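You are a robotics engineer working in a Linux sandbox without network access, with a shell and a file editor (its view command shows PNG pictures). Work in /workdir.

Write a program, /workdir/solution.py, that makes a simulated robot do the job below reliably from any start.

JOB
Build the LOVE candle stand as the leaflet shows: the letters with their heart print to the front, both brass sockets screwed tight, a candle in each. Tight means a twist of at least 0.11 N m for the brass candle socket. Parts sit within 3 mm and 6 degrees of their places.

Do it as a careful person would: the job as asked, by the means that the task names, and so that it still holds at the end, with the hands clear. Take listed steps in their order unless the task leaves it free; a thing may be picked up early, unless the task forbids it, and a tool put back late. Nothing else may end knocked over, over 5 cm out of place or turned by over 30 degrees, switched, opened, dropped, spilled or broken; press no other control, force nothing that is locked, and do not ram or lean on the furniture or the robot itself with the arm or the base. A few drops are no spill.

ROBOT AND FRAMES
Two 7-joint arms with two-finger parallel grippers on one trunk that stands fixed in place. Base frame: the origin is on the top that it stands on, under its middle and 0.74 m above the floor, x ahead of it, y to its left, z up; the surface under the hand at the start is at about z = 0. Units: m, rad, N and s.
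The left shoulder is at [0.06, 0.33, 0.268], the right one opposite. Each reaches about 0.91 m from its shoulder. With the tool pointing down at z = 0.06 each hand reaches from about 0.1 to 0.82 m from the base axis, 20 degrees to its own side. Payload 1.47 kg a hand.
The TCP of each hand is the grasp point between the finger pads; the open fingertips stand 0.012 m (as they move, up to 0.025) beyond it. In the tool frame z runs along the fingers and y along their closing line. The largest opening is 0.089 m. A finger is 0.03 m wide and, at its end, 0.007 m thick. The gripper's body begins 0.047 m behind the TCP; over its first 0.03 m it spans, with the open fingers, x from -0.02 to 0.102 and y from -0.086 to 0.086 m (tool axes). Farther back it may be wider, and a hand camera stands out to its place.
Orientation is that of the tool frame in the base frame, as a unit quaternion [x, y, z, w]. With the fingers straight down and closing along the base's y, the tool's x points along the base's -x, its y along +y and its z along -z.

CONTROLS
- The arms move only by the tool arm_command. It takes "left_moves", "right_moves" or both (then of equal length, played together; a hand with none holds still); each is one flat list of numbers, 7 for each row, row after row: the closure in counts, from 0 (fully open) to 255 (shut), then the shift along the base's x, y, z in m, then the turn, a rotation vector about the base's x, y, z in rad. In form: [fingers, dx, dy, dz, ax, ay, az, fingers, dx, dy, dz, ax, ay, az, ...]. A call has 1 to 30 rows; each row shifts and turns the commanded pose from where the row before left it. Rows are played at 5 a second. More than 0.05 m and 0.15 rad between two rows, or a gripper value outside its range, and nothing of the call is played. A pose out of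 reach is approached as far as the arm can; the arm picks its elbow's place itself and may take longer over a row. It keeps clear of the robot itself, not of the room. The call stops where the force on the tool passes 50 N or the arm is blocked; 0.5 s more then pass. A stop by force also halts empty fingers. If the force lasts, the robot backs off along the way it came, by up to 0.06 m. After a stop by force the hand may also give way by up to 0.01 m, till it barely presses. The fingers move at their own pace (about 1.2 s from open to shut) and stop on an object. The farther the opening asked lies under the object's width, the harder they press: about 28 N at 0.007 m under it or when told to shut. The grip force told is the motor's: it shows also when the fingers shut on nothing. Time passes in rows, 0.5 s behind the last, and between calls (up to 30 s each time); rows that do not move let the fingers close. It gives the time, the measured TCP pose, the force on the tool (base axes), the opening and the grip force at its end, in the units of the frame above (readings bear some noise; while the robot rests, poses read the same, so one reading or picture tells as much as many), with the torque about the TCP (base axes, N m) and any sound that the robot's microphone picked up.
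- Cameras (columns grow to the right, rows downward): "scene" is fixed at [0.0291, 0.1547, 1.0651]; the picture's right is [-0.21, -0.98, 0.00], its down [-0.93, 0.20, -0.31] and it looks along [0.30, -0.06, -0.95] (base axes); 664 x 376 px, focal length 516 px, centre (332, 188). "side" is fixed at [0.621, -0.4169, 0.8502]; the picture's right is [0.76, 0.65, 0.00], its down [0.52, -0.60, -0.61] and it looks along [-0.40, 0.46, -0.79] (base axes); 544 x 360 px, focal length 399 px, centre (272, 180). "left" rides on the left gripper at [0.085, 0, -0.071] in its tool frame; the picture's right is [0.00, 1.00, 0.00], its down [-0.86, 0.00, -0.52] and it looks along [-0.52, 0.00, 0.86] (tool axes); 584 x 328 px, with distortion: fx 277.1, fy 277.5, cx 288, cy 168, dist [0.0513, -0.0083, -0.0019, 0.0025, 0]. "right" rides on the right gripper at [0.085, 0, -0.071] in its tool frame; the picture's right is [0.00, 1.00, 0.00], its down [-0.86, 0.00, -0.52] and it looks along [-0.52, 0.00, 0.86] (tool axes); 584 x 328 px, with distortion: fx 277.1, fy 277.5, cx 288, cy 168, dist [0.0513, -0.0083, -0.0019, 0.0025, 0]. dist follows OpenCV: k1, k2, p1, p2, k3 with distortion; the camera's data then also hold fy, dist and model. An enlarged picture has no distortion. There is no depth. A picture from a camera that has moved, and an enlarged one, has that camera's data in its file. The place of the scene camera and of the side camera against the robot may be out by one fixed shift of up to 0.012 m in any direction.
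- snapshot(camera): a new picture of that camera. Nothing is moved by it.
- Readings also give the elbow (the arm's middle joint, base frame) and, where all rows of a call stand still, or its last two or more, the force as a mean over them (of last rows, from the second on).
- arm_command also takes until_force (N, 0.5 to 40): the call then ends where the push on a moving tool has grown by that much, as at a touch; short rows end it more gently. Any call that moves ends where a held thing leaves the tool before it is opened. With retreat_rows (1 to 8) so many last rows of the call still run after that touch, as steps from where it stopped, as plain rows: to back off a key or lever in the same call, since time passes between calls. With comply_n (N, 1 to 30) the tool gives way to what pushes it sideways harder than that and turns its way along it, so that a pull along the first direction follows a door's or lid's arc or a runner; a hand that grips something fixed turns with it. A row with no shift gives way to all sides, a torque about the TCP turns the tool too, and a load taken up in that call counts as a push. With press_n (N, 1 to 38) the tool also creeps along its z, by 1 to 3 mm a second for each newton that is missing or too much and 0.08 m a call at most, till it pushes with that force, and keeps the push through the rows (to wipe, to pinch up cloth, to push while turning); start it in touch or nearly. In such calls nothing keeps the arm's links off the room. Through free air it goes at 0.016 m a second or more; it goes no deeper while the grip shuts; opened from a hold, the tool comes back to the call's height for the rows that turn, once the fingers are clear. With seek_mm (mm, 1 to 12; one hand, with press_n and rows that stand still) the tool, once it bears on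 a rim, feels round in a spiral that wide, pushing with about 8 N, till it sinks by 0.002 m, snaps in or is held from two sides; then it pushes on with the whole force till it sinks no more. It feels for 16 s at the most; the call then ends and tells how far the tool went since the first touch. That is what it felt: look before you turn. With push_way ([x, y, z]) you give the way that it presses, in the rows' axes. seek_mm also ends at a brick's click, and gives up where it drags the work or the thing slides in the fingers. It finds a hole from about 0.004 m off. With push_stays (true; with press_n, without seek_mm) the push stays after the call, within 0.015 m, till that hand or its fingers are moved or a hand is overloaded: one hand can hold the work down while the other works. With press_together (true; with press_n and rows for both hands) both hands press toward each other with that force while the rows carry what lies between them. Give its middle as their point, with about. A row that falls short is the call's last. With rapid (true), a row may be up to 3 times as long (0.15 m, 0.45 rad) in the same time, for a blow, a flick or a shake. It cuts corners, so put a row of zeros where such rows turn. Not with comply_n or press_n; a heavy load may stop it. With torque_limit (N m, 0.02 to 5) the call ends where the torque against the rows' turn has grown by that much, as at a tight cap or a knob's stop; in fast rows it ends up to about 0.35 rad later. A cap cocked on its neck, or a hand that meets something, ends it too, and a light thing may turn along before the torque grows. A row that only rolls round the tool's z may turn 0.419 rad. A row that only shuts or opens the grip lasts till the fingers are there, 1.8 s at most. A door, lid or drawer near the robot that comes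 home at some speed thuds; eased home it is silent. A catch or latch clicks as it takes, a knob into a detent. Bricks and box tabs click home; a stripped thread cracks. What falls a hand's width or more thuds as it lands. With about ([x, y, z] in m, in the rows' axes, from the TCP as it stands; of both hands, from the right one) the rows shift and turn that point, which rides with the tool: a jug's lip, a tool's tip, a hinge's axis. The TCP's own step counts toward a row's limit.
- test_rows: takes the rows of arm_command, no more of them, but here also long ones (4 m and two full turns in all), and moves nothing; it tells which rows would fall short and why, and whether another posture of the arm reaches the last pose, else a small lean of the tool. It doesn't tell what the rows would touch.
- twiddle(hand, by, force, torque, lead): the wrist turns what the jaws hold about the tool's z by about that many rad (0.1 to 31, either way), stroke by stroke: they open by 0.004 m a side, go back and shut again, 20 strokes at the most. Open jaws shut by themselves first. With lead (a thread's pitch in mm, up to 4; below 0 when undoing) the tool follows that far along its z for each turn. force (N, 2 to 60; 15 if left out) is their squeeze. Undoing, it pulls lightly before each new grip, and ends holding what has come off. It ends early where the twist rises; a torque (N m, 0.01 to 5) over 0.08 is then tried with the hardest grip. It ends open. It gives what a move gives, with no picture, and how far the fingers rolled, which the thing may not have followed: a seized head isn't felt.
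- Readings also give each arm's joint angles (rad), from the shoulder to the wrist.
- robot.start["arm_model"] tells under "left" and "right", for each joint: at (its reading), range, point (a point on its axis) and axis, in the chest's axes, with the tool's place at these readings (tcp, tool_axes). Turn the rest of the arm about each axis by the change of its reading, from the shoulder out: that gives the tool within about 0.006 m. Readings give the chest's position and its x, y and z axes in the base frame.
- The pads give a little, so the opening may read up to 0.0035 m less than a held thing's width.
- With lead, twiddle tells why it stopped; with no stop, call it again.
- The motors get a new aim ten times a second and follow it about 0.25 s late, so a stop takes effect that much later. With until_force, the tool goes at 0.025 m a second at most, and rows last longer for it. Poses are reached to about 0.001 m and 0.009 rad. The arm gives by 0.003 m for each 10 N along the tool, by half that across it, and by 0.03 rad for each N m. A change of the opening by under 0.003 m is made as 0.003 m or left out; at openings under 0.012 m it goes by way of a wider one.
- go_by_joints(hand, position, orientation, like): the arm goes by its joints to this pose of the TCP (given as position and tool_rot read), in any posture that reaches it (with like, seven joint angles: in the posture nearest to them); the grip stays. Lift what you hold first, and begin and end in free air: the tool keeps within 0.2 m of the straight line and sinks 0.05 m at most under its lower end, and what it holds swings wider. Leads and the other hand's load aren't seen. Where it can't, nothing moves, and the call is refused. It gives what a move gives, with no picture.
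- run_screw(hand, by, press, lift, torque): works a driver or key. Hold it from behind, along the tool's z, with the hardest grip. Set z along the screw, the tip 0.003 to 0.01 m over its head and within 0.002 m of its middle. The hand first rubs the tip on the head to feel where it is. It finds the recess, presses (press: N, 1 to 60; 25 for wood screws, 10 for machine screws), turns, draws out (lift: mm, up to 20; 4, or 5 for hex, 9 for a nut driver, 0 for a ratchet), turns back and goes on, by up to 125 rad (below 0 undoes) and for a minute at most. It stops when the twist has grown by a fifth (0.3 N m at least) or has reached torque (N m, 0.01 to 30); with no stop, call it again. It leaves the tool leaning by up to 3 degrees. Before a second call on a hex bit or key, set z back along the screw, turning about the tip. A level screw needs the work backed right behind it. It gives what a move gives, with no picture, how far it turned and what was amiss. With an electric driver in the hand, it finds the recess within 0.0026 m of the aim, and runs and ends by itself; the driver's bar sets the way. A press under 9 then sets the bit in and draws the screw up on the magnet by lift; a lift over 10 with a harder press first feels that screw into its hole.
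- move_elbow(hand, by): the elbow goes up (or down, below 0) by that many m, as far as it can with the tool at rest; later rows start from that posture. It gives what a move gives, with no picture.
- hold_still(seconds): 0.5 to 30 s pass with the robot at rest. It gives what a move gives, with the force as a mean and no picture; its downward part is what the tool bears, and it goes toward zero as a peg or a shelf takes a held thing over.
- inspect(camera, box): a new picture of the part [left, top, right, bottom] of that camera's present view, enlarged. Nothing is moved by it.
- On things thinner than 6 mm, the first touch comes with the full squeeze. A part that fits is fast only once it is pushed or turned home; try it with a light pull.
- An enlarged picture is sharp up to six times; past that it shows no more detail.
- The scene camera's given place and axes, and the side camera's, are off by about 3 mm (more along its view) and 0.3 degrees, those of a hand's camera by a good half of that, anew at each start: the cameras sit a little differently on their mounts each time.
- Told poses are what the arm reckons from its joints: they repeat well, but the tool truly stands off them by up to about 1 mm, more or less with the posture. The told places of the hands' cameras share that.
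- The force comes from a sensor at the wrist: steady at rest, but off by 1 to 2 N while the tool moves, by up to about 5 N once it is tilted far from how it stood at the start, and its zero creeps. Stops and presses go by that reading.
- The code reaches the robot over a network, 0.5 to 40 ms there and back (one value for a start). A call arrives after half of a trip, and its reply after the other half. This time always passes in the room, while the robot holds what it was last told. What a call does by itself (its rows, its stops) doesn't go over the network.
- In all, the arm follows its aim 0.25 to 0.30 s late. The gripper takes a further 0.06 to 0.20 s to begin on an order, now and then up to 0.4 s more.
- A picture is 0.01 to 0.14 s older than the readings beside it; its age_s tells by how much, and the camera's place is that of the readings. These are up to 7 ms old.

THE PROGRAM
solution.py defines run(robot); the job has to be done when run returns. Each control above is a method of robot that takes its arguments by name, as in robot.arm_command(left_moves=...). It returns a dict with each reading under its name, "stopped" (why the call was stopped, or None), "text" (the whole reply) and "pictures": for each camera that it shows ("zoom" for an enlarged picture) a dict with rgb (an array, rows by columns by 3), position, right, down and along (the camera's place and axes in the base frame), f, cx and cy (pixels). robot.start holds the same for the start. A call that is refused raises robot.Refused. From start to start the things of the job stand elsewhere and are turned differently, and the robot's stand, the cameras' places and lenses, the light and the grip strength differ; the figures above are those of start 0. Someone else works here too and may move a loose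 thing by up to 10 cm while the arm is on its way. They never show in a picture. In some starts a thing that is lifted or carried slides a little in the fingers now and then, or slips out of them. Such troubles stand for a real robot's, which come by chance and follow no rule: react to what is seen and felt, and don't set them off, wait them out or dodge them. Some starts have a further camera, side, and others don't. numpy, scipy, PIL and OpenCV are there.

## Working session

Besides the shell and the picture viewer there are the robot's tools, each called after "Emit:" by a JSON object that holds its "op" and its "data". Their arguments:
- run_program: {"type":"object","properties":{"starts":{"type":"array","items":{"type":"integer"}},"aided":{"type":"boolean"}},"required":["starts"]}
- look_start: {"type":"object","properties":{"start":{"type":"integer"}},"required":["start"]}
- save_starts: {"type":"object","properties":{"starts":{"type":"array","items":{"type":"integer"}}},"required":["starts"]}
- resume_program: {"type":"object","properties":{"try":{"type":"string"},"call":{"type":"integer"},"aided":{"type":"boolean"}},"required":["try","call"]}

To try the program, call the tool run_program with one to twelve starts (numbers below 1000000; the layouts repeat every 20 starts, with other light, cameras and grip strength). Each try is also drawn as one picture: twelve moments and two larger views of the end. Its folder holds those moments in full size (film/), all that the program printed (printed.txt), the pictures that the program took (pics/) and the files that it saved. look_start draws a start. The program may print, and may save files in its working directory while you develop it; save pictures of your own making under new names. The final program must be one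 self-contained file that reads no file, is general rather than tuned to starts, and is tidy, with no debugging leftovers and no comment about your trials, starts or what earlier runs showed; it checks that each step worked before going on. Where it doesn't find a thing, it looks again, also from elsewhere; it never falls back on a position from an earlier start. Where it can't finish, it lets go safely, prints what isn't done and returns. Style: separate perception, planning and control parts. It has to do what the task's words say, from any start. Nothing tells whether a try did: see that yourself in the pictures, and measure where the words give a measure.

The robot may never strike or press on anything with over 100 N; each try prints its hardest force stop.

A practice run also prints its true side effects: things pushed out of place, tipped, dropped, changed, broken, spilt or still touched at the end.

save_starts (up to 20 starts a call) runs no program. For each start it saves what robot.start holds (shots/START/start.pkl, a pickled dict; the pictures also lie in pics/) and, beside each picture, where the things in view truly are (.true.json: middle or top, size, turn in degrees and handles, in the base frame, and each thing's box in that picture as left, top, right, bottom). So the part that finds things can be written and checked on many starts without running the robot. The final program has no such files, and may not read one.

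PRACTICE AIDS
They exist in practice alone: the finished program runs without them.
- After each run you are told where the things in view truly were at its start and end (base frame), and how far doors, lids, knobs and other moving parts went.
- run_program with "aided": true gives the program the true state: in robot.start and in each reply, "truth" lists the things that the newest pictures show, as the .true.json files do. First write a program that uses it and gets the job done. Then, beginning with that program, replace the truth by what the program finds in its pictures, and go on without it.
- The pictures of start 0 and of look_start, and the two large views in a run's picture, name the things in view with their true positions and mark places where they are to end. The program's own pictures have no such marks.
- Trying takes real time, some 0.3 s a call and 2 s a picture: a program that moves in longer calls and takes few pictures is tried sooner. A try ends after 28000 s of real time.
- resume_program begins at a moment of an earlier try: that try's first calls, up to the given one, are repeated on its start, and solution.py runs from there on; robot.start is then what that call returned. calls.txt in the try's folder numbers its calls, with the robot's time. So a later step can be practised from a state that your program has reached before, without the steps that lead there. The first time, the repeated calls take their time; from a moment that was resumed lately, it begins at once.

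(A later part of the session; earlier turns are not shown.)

Emit:
{"op": "run_program", "data": {"starts": [20,22], "aided": true}}

```text
start 20: the program ran to its end; ended at 21 s after 13 calls; force stops 0; side effects: none; picture: runs/009_start20/film.png
truly, at the start (base frame, m): letter stand middle [0.326, 0.118, 0.017], turned -79.0 degrees; block letter l middle [0.403, 0.401, 0.045], turned -85.0 degrees; block letter o middle [0.294, 0.39, 0.045], turned -85.0 degrees; block letter v middle [0.394, 0.501, 0.045], turned -85.0 degrees; block letter e middle [0.284, 0.491, 0.045], turned -85.0 degrees; battery taper candle middle [0.43, -0.219, 0.063], turned -123.0 degrees; battery taper candle middle [0.381, -0.295, 0.063], turned -123.0 degrees; brass candle socket middle [0.35, -0.168, 0.032], turned -123.0 degrees; brass candle socket middle [0.301, -0.243, 0.032], turned -123.0 degrees; leaflet middle [0.618, 0.061, 0.133], turned -92.0 degrees; letter board middle [0.344, 0.446, 0.008], turned -85.0 degrees; candle board middle [0.363, -0.23, 0.008], turned -123.0 degrees
truly, at the end (base frame, m): letter stand middle [0.326, 0.118, 0.017], turned -79.0 degrees; block letter l middle [0.403, 0.401, 0.045], turned -85.0 degrees; block letter o middle [0.294, 0.39, 0.045], turned -85.0 degrees; block letter v middle [0.394, 0.501, 0.045], turned -85.0 degrees; block letter e middle [0.284, 0.491, 0.045], turned -85.0 degrees; battery taper candle middle [0.43, -0.219, 0.063], turned -123.0 degrees; battery taper candle middle [0.381, -0.295, 0.063], turned -123.0 degrees; brass candle socket middle [0.35, -0.168, 0.032], turned -123.0 degrees; brass candle socket middle [0.301, -0.243, 0.032], turned -123.0 degrees; candle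 board middle [0.363, -0.23, 0.008], turned -123.0 degrees; letter board middle [0.344, 0.446, 0.008], turned -85.0 degrees; leaflet middle [0.618, 0.061, 0.133], turned -92.0 degrees
left 0.0 [ 0.03 -0.4   0.04  2.23  0.02  1.32  0.07] 0.04 [ 0.387 -0.414 -0.253  2.224 -0.101  1.323  0.183] [-0.001   0.369   0.5569] 6.3 [0.4195 0.2993 0.2993]
right 0.0 [ 0.03 -0.4   0.04  2.23  0.02  1.32  0.07] 0.024 [-0.18  -0.412  0.22   2.227  0.091  1.316  0.   ] [-0.007 -0.306  0.557] 13.0 [ 0.4201 -0.299   0.2995]
left 0.0 [ 0.47 -0.09  0.06  1.93  0.01  1.3   1.03] 0.001 [ 0.471 -0.087  0.061  1.932  0.002  1.3    1.031] [0.0821 0.3148 0.564 ] 15.0 [0.4499 0.0997 0.2994]
left 0.0 [ 0.03 -0.4   0.04  2.23  0.02  1.32  0.07] 0.042 [ 0.405 -0.415 -0.271  2.224 -0.105  1.323  0.185] [-0.0001  0.3709  0.557 ] 17.0 [0.4201 0.2999 0.2994]
right 0.0 [ 0.47 -0.09  0.06  1.93  0.01  1.3   1.03] 0.016 [-0.103 -0.106  0.606  1.93   0.066  1.302  0.981] [ 0.0751 -0.3011  0.564 ] 19.0 [ 0.45   -0.0988  0.2999]
right 0.0 [ 0.03 -0.4   0.04  2.23  0.02  1.32  0.07] 0.026 [-0.201 -0.414  0.237  2.227  0.096  1.318 -0.005] [-0.007  -0.3041  0.557 ] 20.9 [ 0.4203 -0.3     0.2995]

start 22: the program ran to its end; ended at 22 s after 14 calls; force stops 0; side effects: none; picture: runs/009_start22/film.png
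truly, at the start (base frame, m): letter stand middle [0.266, -0.029, 0.017], turned -52.0 degrees; block letter l middle [0.353, 0.221, 0.045], turned -83.0 degrees; block letter o middle [0.244, 0.206, 0.045], turned -83.0 degrees; block letter v middle [0.34, 0.32, 0.045], turned -83.0 degrees; block letter e middle [0.231, 0.306, 0.045], turned -83.0 degrees; battery taper candle middle [0.38, -0.313, 0.063], turned -84.0 degrees; battery taper candle middle [0.389, -0.403, 0.063], turned -84.0 degrees; brass candle socket middle [0.285, -0.323, 0.032], turned -84.0 degrees; brass candle socket middle [0.294, -0.413, 0.032], turned -84.0 degrees; leaflet middle [0.574, -0.013, 0.133], turned -90.0 degrees; candle board middle [0.335, -0.363, 0.008], turned -84.0 degrees; letter board middle [0.292, 0.264, 0.008], turned -83.0 degrees
truly, at the end (base frame, m): letter stand middle [0.266, -0.029, 0.017], turned -52.0 degrees; block letter l middle [0.353, 0.221, 0.045], turned -83.0 degrees; block letter o middle [0.244, 0.206, 0.045], turned -83.0 degrees; block letter v middle [0.34, 0.32, 0.045], turned -83.0 degrees; block letter e middle [0.231, 0.306, 0.045], turned -83.0 degrees; battery taper candle middle [0.38, -0.313, 0.063], turned -84.0 degrees; battery taper candle middle [0.389, -0.403, 0.063], turned -84.0 degrees; brass candle socket middle [0.285, -0.323, 0.032], turned -84.0 degrees; brass candle socket middle [0.294, -0.413, 0.032], turned -84.0 degrees; candle board middle [0.335, -0.363, 0.008], turned -84.0 degrees; letter board middle [0.292, 0.264, 0.008], turned -83.0 degrees; leaflet middle [0.574, -0.013, 0.133], turned -90.0 degrees
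left 0.0 [ 0.03 -0.4   0.04  2.23  0.02  1.32  0.07] 0.002 [ 0.045 -0.398  0.035  2.225  0.01   1.316  0.08 ] [-0.0051  0.3311  0.558 ] 6.3 [0.4203 0.2992 0.2995]
right 0.0 [ 0.03 -0.4   0.04  2.23  0.02  1.32  0.07] 0.057 [ 0.03  -0.398  0.047  2.225  0.017  1.318  0.068] [-0.0048 -0.329   0.558 ] 13.9 [ 0.4199 -0.2993  0.2995]
left 0.0 [ 0.47 -0.09  0.06  1.93  0.01  1.3   1.03] 0.008 [ 0.134 -0.094  0.382  1.932  0.035  1.299  1.009] [0.0782 0.3081 0.5639] 16.1 [0.4498 0.0989 0.2994]
left 0.0 [ 0.03 -0.4   0.04  2.23  0.02  1.32  0.07] 0.002 [ 0.04  -0.405  0.035  2.232  0.017  1.311  0.066] [-0.0069  0.331   0.5578] 18.0 [0.4195 0.2995 0.2994]
right 0.0 [ 0.47 -0.09  0.06  1.93  0.01  1.3   1.03] 0.01 [ 0.12  -0.099  0.394  1.936  0.035  1.295  1.004] [ 0.076  -0.308   0.5642] 20.2 [ 0.4501 -0.1     0.3002]
right 0.0 [ 0.03 -0.4   0.04  2.23  0.02  1.32  0.07] 0.001 [ 0.026 -0.403  0.045  2.229  0.017  1.312  0.065] [-0.007  -0.3291  0.5582] 22.1 [ 0.42   -0.3011  0.3003]
```

Emit:
{"op": "run_program", "data": {"starts": [21,23,24,25,26,27,28,29,30], "aided": true}}

```text
start 21: the program ran to its end; ended at 26 s after 14 calls; force stops 0; side effects: none; picture: runs/010_start21/film.png
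truly, at the start (base frame, m): letter stand middle [0.327, -0.026, 0.017], turned -78.0 degrees; block letter l middle [0.339, 0.243, 0.045], turned -111.0 degrees; block letter o middle [0.237, 0.282, 0.045], turned -111.0 degrees; block letter v middle [0.376, 0.336, 0.045], turned -111.0 degrees; block letter e middle [0.273, 0.376, 0.045], turned -111.0 degrees; battery taper candle middle [0.345, -0.265, 0.063], turned -90.0 degrees; battery taper candle middle [0.345, -0.355, 0.063], turned -90.0 degrees; brass candle socket middle [0.25, -0.265, 0.032], turned -90.0 degrees; brass candle socket middle [0.25, -0.355, 0.032], turned -90.0 degrees; leaflet middle [0.556, -0.032, 0.133], turned -92.0 degrees; candle board middle [0.295, -0.31, 0.008], turned -90.0 degrees; letter board middle [0.306, 0.309, 0.008], turned -111.0 degrees
truly, at the end (base frame, m): letter stand middle [0.327, -0.026, 0.017], turned -78.0 degrees; block letter l middle [0.339, 0.243, 0.045], turned -111.0 degrees; block letter o middle [0.237, 0.282, 0.045], turned -111.0 degrees; block letter v middle [0.376, 0.336, 0.045], turned -111.0 degrees; block letter e middle [0.273, 0.376, 0.045], turned -111.0 degrees; battery taper candle middle [0.345, -0.265, 0.063], turned -90.0 degrees; battery taper candle middle [0.345, -0.355, 0.063], turned -90.0 degrees; brass candle socket middle [0.25, -0.265, 0.032], turned -90.0 degrees; brass candle socket middle [0.25, -0.355, 0.032], turned -90.0 degrees; letter board middle [0.306, 0.309, 0.008], turned -111.0 degrees; candle board middle [0.295, -0.31, 0.008], turned -90.0 degrees; leaflet middle [0.556, -0.032, 0.133], turned -92.0 degrees
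left 0.0 [ 0.03 -0.4   0.04  2.23  0.02  1.32  0.07] 0.006 [ 0.08  -0.4    0.002  2.227  0.002  1.318  0.08 ] [-0.0047  0.3351  0.5579] 6.4 [0.4191 0.3001 0.2995]
right 0.0 [ 0.03 -0.4   0.04  2.23  0.02  1.32  0.07] 0.08 [ 0.031 -0.398  0.042  2.224  0.017  1.318  0.066] [-0.005  -0.33    0.5581] 17.2 [ 0.4201 -0.3001  0.2996]
left 0.0 [ 0.47 -0.09  0.06  1.93  0.01  1.3   1.03] 0.007 [ 0.169 -0.094  0.349  1.932  0.031  1.302  1.004] [0.078 0.309 0.564] 19.4 [0.4488 0.0992 0.2994]
left 0.0 [ 0.03 -0.4   0.04  2.23  0.02  1.32  0.07] 0.004 [ 0.068 -0.405  0.009  2.234  0.009  1.311  0.075] [-0.007   0.3339  0.5582] 21.4 [0.4189 0.3004 0.299 ]
right 0.0 [ 0.47 -0.09  0.06  1.93  0.01  1.3   1.03] 0.009 [ 0.119 -0.103  0.398  1.939  0.035  1.293  1.004] [ 0.076  -0.308   0.5641] 23.5 [ 0.4495 -0.0998  0.3004]
right 0.0 [ 0.03 -0.4   0.04  2.23  0.02  1.32  0.07] 0.002 [ 0.026 -0.408  0.047  2.232  0.019  1.311  0.066] [-0.0079 -0.3289  0.558 ] 25.5 [ 0.4194 -0.3004  0.3003]

start 23: the program ran to its end; ended at 21 s after 13 calls; force stops 0; side effects: none; picture: runs/010_start23/film.png
truly, at the start (base frame, m): letter stand middle [0.269, 0.029, 0.017], turned -79.0 degrees; block letter l middle [0.372, 0.336, 0.045], turned -70.0 degrees; block letter o middle [0.269, 0.298, 0.045], turned -70.0 degrees; block letter v middle [0.338, 0.43, 0.045], turned -70.0 degrees; block letter e middle [0.235, 0.393, 0.045], turned -70.0 degrees; battery taper candle middle [0.355, -0.209, 0.063], turned -90.0 degrees; battery taper candle middle [0.354, -0.299, 0.063], turned -90.0 degrees; brass candle socket middle [0.26, -0.208, 0.032], turned -90.0 degrees; brass candle socket middle [0.259, -0.298, 0.032], turned -90.0 degrees; leaflet middle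 [0.551, -0.008, 0.133], turned -88.0 degrees; letter board middle [0.303, 0.364, 0.008], turned -70.0 degrees; candle board middle [0.304, -0.254, 0.008], turned -90.0 degrees
truly, at the end (base frame, m): letter stand middle [0.269, 0.029, 0.017], turned -79.0 degrees; block letter l middle [0.372, 0.336, 0.045], turned -70.0 degrees; block letter o middle [0.269, 0.298, 0.045], turned -70.0 degrees; block letter v middle [0.338, 0.43, 0.045], turned -70.0 degrees; block letter e middle [0.235, 0.393, 0.045], turned -70.0 degrees; battery taper candle middle [0.355, -0.209, 0.063], turned -90.0 degrees; battery taper candle middle [0.354, -0.299, 0.063], turned -90.0 degrees; brass candle socket middle [0.26, -0.208, 0.032], turned -90.0 degrees; brass candle socket middle [0.259, -0.298, 0.032], turned -90.0 degrees; candle board middle [0.304, -0.254, 0.008], turned -90.0 degrees; letter board middle [0.303, 0.364, 0.008], turned -70.0 degrees; leaflet middle [0.551, -0.008, 0.133], turned -88.0 degrees
left 0.0 [ 0.03 -0.4   0.04  2.23  0.02  1.32  0.07] 0.038 [ 0.372 -0.408 -0.241  2.222 -0.094  1.319  0.171] [-0.0003  0.3669  0.5571] 6.6 [0.421  0.2992 0.2996]
right 0.0 [ 0.03 -0.4   0.04  2.23  0.02  1.32  0.07] 0.007 [ 0.096 -0.403 -0.009  2.231 -0.007  1.314  0.091] [-0.0059 -0.337   0.5582] 12.9 [ 0.4188 -0.3004  0.2993]
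left 0.0 [ 0.47 -0.09  0.06  1.93  0.01  1.3   1.03] 0.001 [ 0.457 -0.087  0.077  1.932  0.003  1.297  1.03 ] [0.0819 0.3149 0.5639] 14.9 [0.45   0.0991 0.2991]
left 0.0 [ 0.03 -0.4   0.04  2.23  0.02  1.32  0.07] 0.04 [ 0.387 -0.414 -0.251  2.227 -0.105  1.318  0.182] [-0.001   0.369   0.5571] 16.9 [0.4202 0.2998 0.2987]
right 0.0 [ 0.47 -0.09  0.06  1.93  0.01  1.3   1.03] 0.007 [ 0.185 -0.093  0.332  1.934  0.033  1.297  1.009] [ 0.0789 -0.3089  0.5639] 18.9 [ 0.45   -0.0991  0.2993]
right 0.0 [ 0.03 -0.4   0.04  2.23  0.02  1.32  0.07] 0.006 [ 0.084 -0.403  0.     2.232  0.002  1.311  0.084] [-0.0069 -0.3361  0.558 ] 20.9 [ 0.4196 -0.3001  0.299 ]

start 24: the program ran to its end; ended at 23 s after 14 calls; force stops 0; side effects: none; picture: runs/010_start24/film.png
truly, at the start (base frame, m): letter stand middle [0.265, -0.001, 0.017], turned 106.0 degrees; block letter l middle [0.35, 0.28, 0.045], turned -100.0 degrees; block letter o middle [0.242, 0.298, 0.045], turned -100.0 degrees; block letter v middle [0.367, 0.379, 0.045], turned -100.0 degrees; block letter e middle [0.259, 0.397, 0.045], turned -100.0 degrees; battery taper candle middle [0.383, -0.247, 0.063], turned -81.0 degrees; battery taper candle middle [0.397, -0.336, 0.063], turned -81.0 degrees; brass candle socket middle [0.29, -0.262, 0.032], turned -81.0 degrees; brass candle socket middle [0.303, -0.351, 0.032], turned -81.0 degrees; leaflet middle [0.561, 0.04, 0.133], turned -84.0 degrees; candle board middle [0.341, -0.3, 0.008], turned -81.0 degrees; letter board middle [0.305, 0.339, 0.008], turned -100.0 degrees
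truly, at the end (base frame, m): letter stand middle [0.265, -0.001, 0.017], turned 106.0 degrees; block letter l middle [0.35, 0.28, 0.045], turned -100.0 degrees; block letter o middle [0.242, 0.298, 0.045], turned -100.0 degrees; block letter v middle [0.367, 0.379, 0.045], turned -100.0 degrees; block letter e middle [0.259, 0.397, 0.045], turned -100.0 degrees; battery taper candle middle [0.383, -0.247, 0.063], turned -81.0 degrees; battery taper candle middle [0.397, -0.336, 0.063], turned -81.0 degrees; brass candle socket middle [0.29, -0.262, 0.032], turned -81.0 degrees; brass candle socket middle [0.303, -0.351, 0.032], turned -81.0 degrees; candle board middle [0.341, -0.3, 0.008], turned -81.0 degrees; letter board middle [0.305, 0.339, 0.008], turned -100.0 degrees; leaflet middle [0.561, 0.04, 0.133], turned -84.0 degrees
left 0.0 [ 0.03 -0.4   0.04  2.23  0.02  1.32  0.07] 0.031 [ 0.314 -0.41  -0.19   2.229 -0.075  1.316  0.157] [-0.003   0.361   0.5568] 6.3 [0.4195 0.2992 0.2992]
right 0.0 [ 0.03 -0.4   0.04  2.23  0.02  1.32  0.07] 0.078 [ 0.03  -0.4    0.044  2.227  0.023  1.312  0.063] [-0.0061 -0.3302  0.558 ] 14.5 [ 0.4205 -0.2995  0.2996]
left 0.0 [ 0.47 -0.09  0.06  1.93  0.01  1.3   1.03] 0.003 [ 0.4   -0.086  0.131  1.93   0.012  1.3    1.023] [0.082  0.313  0.5639] 16.6 [0.4493 0.0987 0.2989]
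left 0.0 [ 0.03 -0.4   0.04  2.23  0.02  1.32  0.07] 0.032 [ 0.319 -0.415 -0.194  2.232 -0.082  1.316  0.162] [-0.0042  0.3622  0.5569] 18.6 [0.419  0.2995 0.2996]
right 0.0 [ 0.47 -0.09  0.06  1.93  0.01  1.3   1.03] 0.008 [ 0.12  -0.096  0.393  1.929  0.04   1.306  1.   ] [ 0.0782 -0.308   0.564 ] 20.6 [ 0.4495 -0.0999  0.3005]
right 0.0 [ 0.03 -0.4   0.04  2.23  0.02  1.32  0.07] 0.001 [ 0.026 -0.401  0.049  2.225  0.014  1.318  0.066] [-0.0058 -0.329   0.5581] 22.7 [ 0.4194 -0.3005  0.3   ]

start 25: the program ran to its end; ended at 21 s after 13 calls; force stops 0; side effects: none; picture: runs/010_start25/film.png
truly, at the start (base frame, m): letter stand middle [0.306, 0.039, 0.017], turned -73.0 degrees; block letter l middle [0.397, 0.298, 0.045], turned -108.0 degrees; block letter o middle [0.292, 0.332, 0.045], turned -108.0 degrees; block letter v middle [0.428, 0.393, 0.045], turned -108.0 degrees; block letter e middle [0.323, 0.428, 0.045], turned -108.0 degrees; battery taper candle middle [0.439, -0.231, 0.063], turned -97.0 degrees; battery taper candle middle [0.428, -0.32, 0.063], turned -97.0 degrees; brass candle socket middle [0.353, -0.207, 0.032], turned 136.0 degrees; brass candle socket middle [0.333, -0.309, 0.032], turned -97.0 degrees; leaflet middle [0.625, 0.11, 0.133], turned -90.0 degrees; letter board middle [0.36, 0.363, 0.008], turned -108.0 degrees; candle board middle [0.384, -0.27, 0.008], turned -97.0 degrees
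truly, at the end (base frame, m): letter stand middle [0.306, 0.039, 0.017], turned -73.0 degrees; block letter l middle [0.397, 0.298, 0.045], turned -108.0 degrees; block letter o middle [0.292, 0.332, 0.045], turned -108.0 degrees; block letter v middle [0.428, 0.393, 0.045], turned -108.0 degrees; block letter e middle [0.323, 0.428, 0.045], turned -108.0 degrees; battery taper candle middle [0.439, -0.231, 0.063], turned -97.0 degrees; battery taper candle middle [0.428, -0.32, 0.063], turned -97.0 degrees; brass candle socket middle [0.353, -0.207, 0.032], turned 136.0 degrees; brass candle socket middle [0.333, -0.309, 0.032], turned -97.0 degrees; candle board middle [0.384, -0.27, 0.008], turned -97.0 degrees; letter board middle [0.36, 0.363, 0.008], turned -108.0 degrees; leaflet middle [0.625, 0.11, 0.133], turned -90.0 degrees
left 0.0 [ 0.03 -0.4   0.04  2.23  0.02  1.31  0.07] 0.002 [ 0.038 -0.393  0.037  2.222  0.012  1.318  0.073] [-0.0039  0.3311  0.5589] 6.6 [0.421  0.301  0.2993]
right 0.0 [ 0.03 -0.4   0.04  2.23  0.02  1.31  0.07] 0.033 [ 0.321 -0.41  -0.201  2.227 -0.079  1.319  0.161] [-0.0031 -0.3621  0.5569] 13.0 [ 0.4191 -0.3006  0.2996]
left 0.0 [ 0.47 -0.09  0.06  1.93  0.01  1.3   1.03] 0.009 [ 0.129 -0.096  0.382  1.936  0.042  1.295  0.995] [0.077  0.308  0.5642] 15.3 [0.4501 0.0998 0.2993]
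left 0.0 [ 0.03 -0.4   0.04  2.23  0.02  1.31  0.07] 0.001 [ 0.033 -0.401  0.038  2.231  0.019  1.309  0.066] [-0.0062  0.3299  0.5579] 17.3 [0.4203 0.3004 0.299 ]
right 0.0 [ 0.47 -0.09  0.06  1.93  0.01  1.3   1.03] 0.002 [ 0.405 -0.094  0.122  1.939  0.016  1.295  1.019] [ 0.0798 -0.315   0.5648] 19.3 [ 0.4489 -0.1003  0.2993]
right 0.0 [ 0.03 -0.4   0.04  2.23  0.02  1.31  0.07] 0.033 [ 0.33  -0.414 -0.208  2.231 -0.084  1.314  0.161] [-0.0029 -0.363   0.557 ] 21.4 [ 0.4195 -0.3008  0.2991]

start 26: the program ran to its end; ended at 22 s after 14 calls; force stops 0; side effects: none; picture: runs/010_start26/film.png
truly, at the start (base frame, m): letter stand middle [0.367, -0.051, 0.017], turned -89.0 degrees; block letter l middle [0.4, 0.21, 0.045], turned -90.0 degrees; block letter o middle [0.29, 0.21, 0.045], turned -90.0 degrees; block letter v middle [0.4, 0.31, 0.045], turned -90.0 degrees; block letter e middle [0.29, 0.31, 0.045], turned -90.0 degrees; battery taper candle middle [0.406, -0.309, 0.063], turned -96.0 degrees; battery taper candle middle [0.396, -0.398, 0.063], turned -96.0 degrees; brass candle socket middle [0.324, -0.316, 0.032], turned 70.0 degrees; brass candle socket middle [0.301, -0.388, 0.032], turned -96.0 degrees; candle board middle [0.351, -0.348, 0.008], turned -96.0 degrees; leaflet middle [0.614, -0.086, 0.133], turned -89.0 degrees; letter board middle [0.345, 0.26, 0.008], turned -90.0 degrees
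truly, at the end (base frame, m): letter stand middle [0.367, -0.051, 0.017], turned -89.0 degrees; block letter l middle [0.4, 0.21, 0.045], turned -90.0 degrees; block letter o middle [0.29, 0.21, 0.045], turned -90.0 degrees; block letter v middle [0.4, 0.31, 0.045], turned -90.0 degrees; block letter e middle [0.29, 0.31, 0.045], turned -90.0 degrees; battery taper candle middle [0.406, -0.309, 0.063], turned -96.0 degrees; battery taper candle middle [0.396, -0.398, 0.063], turned -96.0 degrees; brass candle socket middle [0.324, -0.316, 0.032], turned 70.0 degrees; brass candle socket middle [0.301, -0.388, 0.032], turned -96.0 degrees; candle board middle [0.351, -0.348, 0.008], turned -96.0 degrees; letter board middle [0.345, 0.26, 0.008], turned -90.0 degrees; leaflet middle [0.614, -0.086, 0.133], turned -89.0 degrees
left 0.0 [ 0.03 -0.4   0.04  2.23  0.02  1.32  0.07] 0.003 [ 0.045 -0.401  0.03   2.231  0.016  1.311  0.075] [-0.006   0.3322  0.558 ] 6.4 [0.4201 0.2999 0.2991]
right 0.0 [ 0.03 -0.4   0.04  2.23  0.02  1.32  0.07] 0.063 [ 0.035 -0.403  0.042  2.231  0.016  1.309  0.072] [-0.0071 -0.33    0.5581] 14.2 [ 0.4204 -0.2998  0.2994]
left 0.0 [ 0.47 -0.09  0.06  1.93  0.01  1.3   1.03] 0.008 [ 0.136 -0.091  0.38   1.929  0.035  1.304  1.005] [0.079 0.308 0.564] 16.3 [0.45   0.0993 0.2995]
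left 0.0 [ 0.03 -0.4   0.04  2.23  0.02  1.32  0.07] 0.002 [ 0.038 -0.403  0.033  2.232  0.017  1.311  0.065] [-0.0068  0.3311  0.5579] 18.3 [0.4198 0.3007 0.2992]
right 0.0 [ 0.47 -0.09  0.06  1.93  0.01  1.3   1.03] 0.009 [ 0.127 -0.096  0.386  1.93   0.042  1.304  1.   ] [ 0.0771 -0.308   0.564 ] 20.3 [ 0.4491 -0.1     0.3005]
right 0.0 [ 0.03 -0.4   0.04  2.23  0.02  1.32  0.07] 0.001 [ 0.031 -0.398  0.04   2.222  0.019  1.325  0.061] [-0.005  -0.3301  0.559 ] 22.3 [ 0.419  -0.3005  0.3001]

start 27: the program ran to its end; ended at 23 s after 14 calls; force stops 0; side effects: none; picture: runs/010_start27/film.png
truly, at the start (base frame, m): letter stand middle [0.309, 0.068, 0.017], turned -51.0 degrees; block letter l middle [0.425, 0.388, 0.045], turned -68.0 degrees; block letter o middle [0.323, 0.347, 0.045], turned -68.0 degrees; block letter v middle [0.388, 0.481, 0.045], turned -68.0 degrees; block letter e middle [0.286, 0.44, 0.045], turned -68.0 degrees; battery taper candle middle [0.439, -0.17, 0.063], turned -98.0 degrees; battery taper candle middle [0.426, -0.259, 0.063], turned -98.0 degrees; brass candle socket middle [0.345, -0.156, 0.032], turned -98.0 degrees; brass candle socket middle [0.332, -0.245, 0.032], turned -98.0 degrees; candle board middle [0.383, -0.207, 0.008], turned -98.0 degrees; letter board middle [0.355, 0.414, 0.008], turned -68.0 degrees; leaflet middle [0.605, 0.097, 0.133], turned -88.0 degrees
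truly, at the end (base frame, m): letter stand middle [0.309, 0.068, 0.017], turned -51.0 degrees; block letter l middle [0.425, 0.388, 0.045], turned -68.0 degrees; block letter o middle [0.323, 0.347, 0.045], turned -68.0 degrees; block letter v middle [0.388, 0.481, 0.045], turned -68.0 degrees; block letter e middle [0.286, 0.44, 0.045], turned -68.0 degrees; battery taper candle middle [0.439, -0.17, 0.063], turned -98.0 degrees; battery taper candle middle [0.426, -0.259, 0.063], turned -98.0 degrees; brass candle socket middle [0.345, -0.156, 0.032], turned -98.0 degrees; brass candle socket middle [0.332, -0.245, 0.032], turned -98.0 degrees; candle board middle [0.383, -0.207, 0.008], turned -98.0 degrees; letter board middle [0.355, 0.414, 0.008], turned -68.0 degrees; leaflet middle [0.605, 0.097, 0.133], turned -88.0 degrees
left 0.0 [ 0.03 -0.4   0.04  2.23  0.02  1.32  0.07] 0.074 [ 0.031 -0.4    0.044  2.227  0.017  1.316  0.068] [-0.0061  0.3301  0.5581] 8.0 [0.4195 0.2994 0.2994]
right 0.0 [ 0.03 -0.4   0.04  2.23  0.02  1.32  0.07] 0.003 [ 0.051 -0.398  0.026  2.227  0.012  1.312  0.075] [-0.0049 -0.3319  0.559 ] 14.4 [ 0.4207 -0.2999  0.2992]
left 0.0 [ 0.47 -0.09  0.06  1.93  0.01  1.3   1.03] 0.009 [ 0.122 -0.096  0.393  1.932  0.035  1.302  1.004] [0.077  0.3081 0.5639] 16.6 [0.45   0.1001 0.3002]
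left 0.0 [ 0.03 -0.4   0.04  2.23  0.02  1.32  0.07] 0.001 [ 0.028 -0.401  0.045  2.227  0.017  1.314  0.065] [-0.0061  0.3301  0.5579] 18.6 [0.4202 0.3007 0.3002]
right 0.0 [ 0.47 -0.09  0.06  1.94  0.01  1.3   1.03] 0.008 [ 0.141 -0.091  0.377  1.929  0.03   1.299  1.009] [ 0.079  -0.3081  0.564 ] 20.7 [ 0.4509 -0.0994  0.2993]
right 0.0 [ 0.03 -0.4   0.04  2.23  0.02  1.32  0.07] 0.002 [ 0.042 -0.398  0.031  2.225  0.016  1.314  0.068] [-0.0049 -0.3312  0.5582] 22.7 [ 0.4204 -0.3008  0.2991]

start 28: the program ran to its end; ended at 23 s after 14 calls; force stops 0; side effects: none; picture: runs/010_start28/film.png
truly, at the start (base frame, m): letter stand middle [0.264, 0.04, 0.017], turned -72.0 degrees; block letter l middle [0.35, 0.31, 0.045], turned -90.0 degrees; block letter o middle [0.24, 0.31, 0.045], turned -90.0 degrees; block letter v middle [0.35, 0.41, 0.045], turned -90.0 degrees; block letter e middle [0.24, 0.41, 0.045], turned -90.0 degrees; battery taper candle middle [0.362, -0.2, 0.063], turned -90.0 degrees; battery taper candle middle [0.362, -0.29, 0.063], turned -90.0 degrees; brass candle socket middle [0.267, -0.2, 0.032], turned -90.0 degrees; brass candle socket middle [0.276, -0.297, 0.032], turned -36.0 degrees; leaflet middle [0.551, 0.074, 0.133], turned -86.0 degrees; letter board middle [0.295, 0.36, 0.008], turned -90.0 degrees; candle board middle [0.312, -0.245, 0.008], turned -90.0 degrees
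truly, at the end (base frame, m): letter stand middle [0.264, 0.04, 0.017], turned -72.0 degrees; block letter l middle [0.35, 0.31, 0.045], turned -90.0 degrees; block letter o middle [0.24, 0.31, 0.045], turned -90.0 degrees; block letter v middle [0.35, 0.41, 0.045], turned -90.0 degrees; block letter e middle [0.24, 0.41, 0.045], turned -90.0 degrees; battery taper candle middle [0.362, -0.2, 0.063], turned -90.0 degrees; battery taper candle middle [0.362, -0.29, 0.063], turned -90.0 degrees; brass candle socket middle [0.267, -0.2, 0.032], turned -90.0 degrees; brass candle socket middle [0.276, -0.297, 0.032], turned -36.0 degrees; candle board middle [0.312, -0.245, 0.008], turned -90.0 degrees; letter board middle [0.295, 0.36, 0.008], turned -90.0 degrees; leaflet middle [0.551, 0.074, 0.133], turned -86.0 degrees
left 0.0 [ 0.03 -0.4   0.04  2.23  0.02  1.32  0.07] 0.001 [ 0.028 -0.398  0.045  2.227  0.021  1.312  0.061] [-0.0049  0.329   0.5581] 6.6 [0.4205 0.3    0.2991]
right 0.0 [ 0.03 -0.4   0.04  2.23  0.02  1.32  0.07] 0.067 [ 0.028 -0.4    0.038  2.229  0.019  1.311  0.058] [-0.0059 -0.3298  0.5581] 14.6 [ 0.4204 -0.302   0.2988]
left 0.0 [ 0.47 -0.09  0.06  1.93  0.01  1.3   1.03] 0.009 [ 0.119 -0.093  0.396  1.93   0.038  1.297  1.   ] [0.0788 0.307  0.5642] 16.6 [0.4509 0.0996 0.2993]
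left 0.0 [ 0.03 -0.4   0.04  2.23  0.02  1.32  0.07] 0.001 [ 0.023 -0.398  0.049  2.227  0.019  1.312  0.059] [-0.0048  0.3289  0.5579] 18.7 [0.421  0.301  0.2991]
right 0.0 [ 0.47 -0.09  0.06  1.93  0.01  1.3   1.03] 0.009 [ 0.122 -0.093  0.394  1.927  0.035  1.307  1.005] [ 0.078  -0.3069  0.5641] 20.7 [ 0.4492 -0.099   0.3003]
right 0.0 [ 0.03 -0.4   0.04  2.23  0.02  1.32  0.07] 0.001 [ 0.026 -0.401  0.047  2.227  0.017  1.318  0.066] [-0.0058 -0.3291  0.5579] 22.7 [ 0.4191 -0.3007  0.3   ]

start 29: the program ran to its end; ended at 22 s after 14 calls; force stops 0; side effects: none; picture: runs/010_start29/film.png
truly, at the start (base frame, m): letter stand middle [0.262, 0.009, 0.017], turned -81.0 degrees; block letter l middle [0.35, 0.26, 0.045], turned -90.0 degrees; block letter o middle [0.24, 0.26, 0.045], turned -90.0 degrees; block letter v middle [0.35, 0.36, 0.045], turned -90.0 degrees; block letter e middle [0.24, 0.36, 0.045], turned -90.0 degrees; battery taper candle middle [0.38, -0.287, 0.063], turned -100.0 degrees; battery taper candle middle [0.365, -0.376, 0.063], turned -100.0 degrees; brass candle socket middle [0.286, -0.271, 0.032], turned -100.0 degrees; brass candle socket middle [0.271, -0.36, 0.032], turned -100.0 degrees; leaflet middle [0.567, -0.037, 0.133], turned -91.0 degrees; candle board middle [0.323, -0.323, 0.008], turned -100.0 degrees; letter board middle [0.295, 0.31, 0.008], turned -90.0 degrees
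truly, at the end (base frame, m): letter stand middle [0.262, 0.009, 0.017], turned -81.0 degrees; block letter l middle [0.35, 0.26, 0.045], turned -90.0 degrees; block letter o middle [0.24, 0.26, 0.045], turned -90.0 degrees; block letter v middle [0.35, 0.36, 0.045], turned -90.0 degrees; block letter e middle [0.24, 0.36, 0.045], turned -90.0 degrees; battery taper candle middle [0.38, -0.287, 0.063], turned -100.0 degrees; battery taper candle middle [0.365, -0.376, 0.063], turned -100.0 degrees; brass candle socket middle [0.286, -0.271, 0.032], turned -100.0 degrees; brass candle socket middle [0.271, -0.36, 0.032], turned -100.0 degrees; candle board middle [0.323, -0.323, 0.008], turned -100.0 degrees; letter board middle [0.295, 0.31, 0.008], turned -90.0 degrees; leaflet middle [0.567, -0.037, 0.133], turned -91.0 degrees
left 0.0 [ 0.03 -0.4   0.04  2.23  0.02  1.32  0.07] 0.004 [ 0.056 -0.391  0.023  2.22   0.01   1.318  0.073] [-0.003   0.3321  0.5592] 6.3 [0.4212 0.2997 0.2991]
right 0.0 [ 0.03 -0.4   0.04  2.23  0.02  1.32  0.07] 0.064 [ 0.033 -0.401  0.04   2.229  0.017  1.312  0.068] [-0.006  -0.3299  0.5579] 14.2 [ 0.42   -0.3001  0.2993]
left 0.0 [ 0.47 -0.09  0.06  1.93  0.01  1.3   1.03] 0.009 [ 0.145 -0.099  0.37   1.937  0.035  1.293  1.002] [0.0771 0.3081 0.5641] 16.3 [0.4501 0.1    0.2992]
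left 0.0 [ 0.03 -0.4   0.04  2.23  0.02  1.32  0.07] 0.002 [ 0.047 -0.401  0.028  2.229  0.014  1.312  0.075] [-0.006  0.332  0.558] 18.3 [0.4199 0.3003 0.2988]
right 0.0 [ 0.47 -0.09  0.06  1.93  0.01  1.3   1.03] 0.008 [ 0.124 -0.094  0.389  1.929  0.037  1.302  1.002] [ 0.0781 -0.3081  0.5641] 20.2 [ 0.4505 -0.0998  0.3006]
right 0.0 [ 0.03 -0.4   0.04  2.23  0.02  1.32  0.07] 0.0 [ 0.03  -0.4    0.044  2.224  0.021  1.318  0.063] [-0.006  -0.3299  0.5579] 22.2 [ 0.4197 -0.2998  0.3006]

start 30: the program ran to its end; ended at 21 s after 13 calls; force stops 0; side effects: none; picture: runs/010_start30/film.png
truly, at the start (base frame, m): letter stand middle [0.335, 0.012, 0.017], turned -84.0 degrees; block letter l middle [0.349, 0.296, 0.045], turned -100.0 degrees; block letter o middle [0.24, 0.315, 0.045], turned -100.0 degrees; block letter v middle [0.367, 0.394, 0.045], turned -100.0 degrees; block letter e middle [0.259, 0.414, 0.045], turned -100.0 degrees; battery taper candle middle [0.378, -0.268, 0.063], turned -91.0 degrees; battery taper candle middle [0.377, -0.358, 0.063], turned -91.0 degrees; brass candle socket middle [0.283, -0.267, 0.032], turned -91.0 degrees; brass candle socket middle [0.282, -0.357, 0.032], turned -91.0 degrees; leaflet middle [0.557, -0.015, 0.133], turned -86.0 degrees; letter board middle [0.304, 0.355, 0.008], turned -100.0 degrees; candle board middle [0.328, -0.312, 0.008], turned -91.0 degrees
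truly, at the end (base frame, m): letter stand middle [0.335, 0.012, 0.017], turned -84.0 degrees; block letter l middle [0.349, 0.296, 0.045], turned -100.0 degrees; block letter o middle [0.24, 0.315, 0.045], turned -100.0 degrees; block letter v middle [0.367, 0.394, 0.045], turned -100.0 degrees; block letter e middle [0.259, 0.414, 0.045], turned -100.0 degrees; battery taper candle middle [0.378, -0.268, 0.063], turned -91.0 degrees; battery taper candle middle [0.377, -0.358, 0.063], turned -91.0 degrees; brass candle socket middle [0.283, -0.267, 0.032], turned -91.0 degrees; brass candle socket middle [0.282, -0.357, 0.032], turned -91.0 degrees; candle board middle [0.328, -0.312, 0.008], turned -91.0 degrees; letter board middle [0.304, 0.355, 0.008], turned -100.0 degrees; leaflet middle [0.557, -0.015, 0.133], turned -86.0 degrees
left 0.0 [ 0.03 -0.4   0.04  2.23  0.02  1.32  0.07] 0.002 [ 0.024 -0.394  0.044  2.222  0.019  1.316  0.061] [-0.0038  0.329   0.5589] 6.4 [0.4211 0.3014 0.2997]
right 0.0 [ 0.03 -0.4   0.04  2.23  0.02  1.32  0.07] 0.033 [ 0.323 -0.41  -0.195  2.231 -0.084  1.316  0.164] [-0.003  -0.3622  0.557 ] 12.9 [ 0.4195 -0.2994  0.2989]
left 0.0 [ 0.47 -0.09  0.06  1.93  0.01  1.3   1.03] 0.009 [ 0.117 -0.098  0.396  1.936  0.04   1.297  0.997] [0.077 0.308 0.564] 15.0 [0.4499 0.1    0.2995]
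left 0.0 [ 0.03 -0.4   0.04  2.23  0.02  1.32  0.07] 0.002 [ 0.023 -0.403  0.049  2.231  0.021  1.311  0.068] [-0.0072  0.3289  0.558 ] 17.1 [0.4201 0.3004 0.2993]
right 0.0 [ 0.47 -0.09  0.06  1.93  0.01  1.3   1.03] 0.001 [ 0.407 -0.091  0.122  1.936  0.012  1.297  1.021] [ 0.0809 -0.3141  0.5649] 19.3 [ 0.4495 -0.0992  0.2996]
right 0.0 [ 0.03 -0.4   0.04  2.23  0.02  1.32  0.07] 0.032 [ 0.321 -0.41  -0.197  2.227 -0.08   1.321  0.159] [-0.003  -0.3619  0.557 ] 21.3 [ 0.419  -0.3002  0.2999]
```

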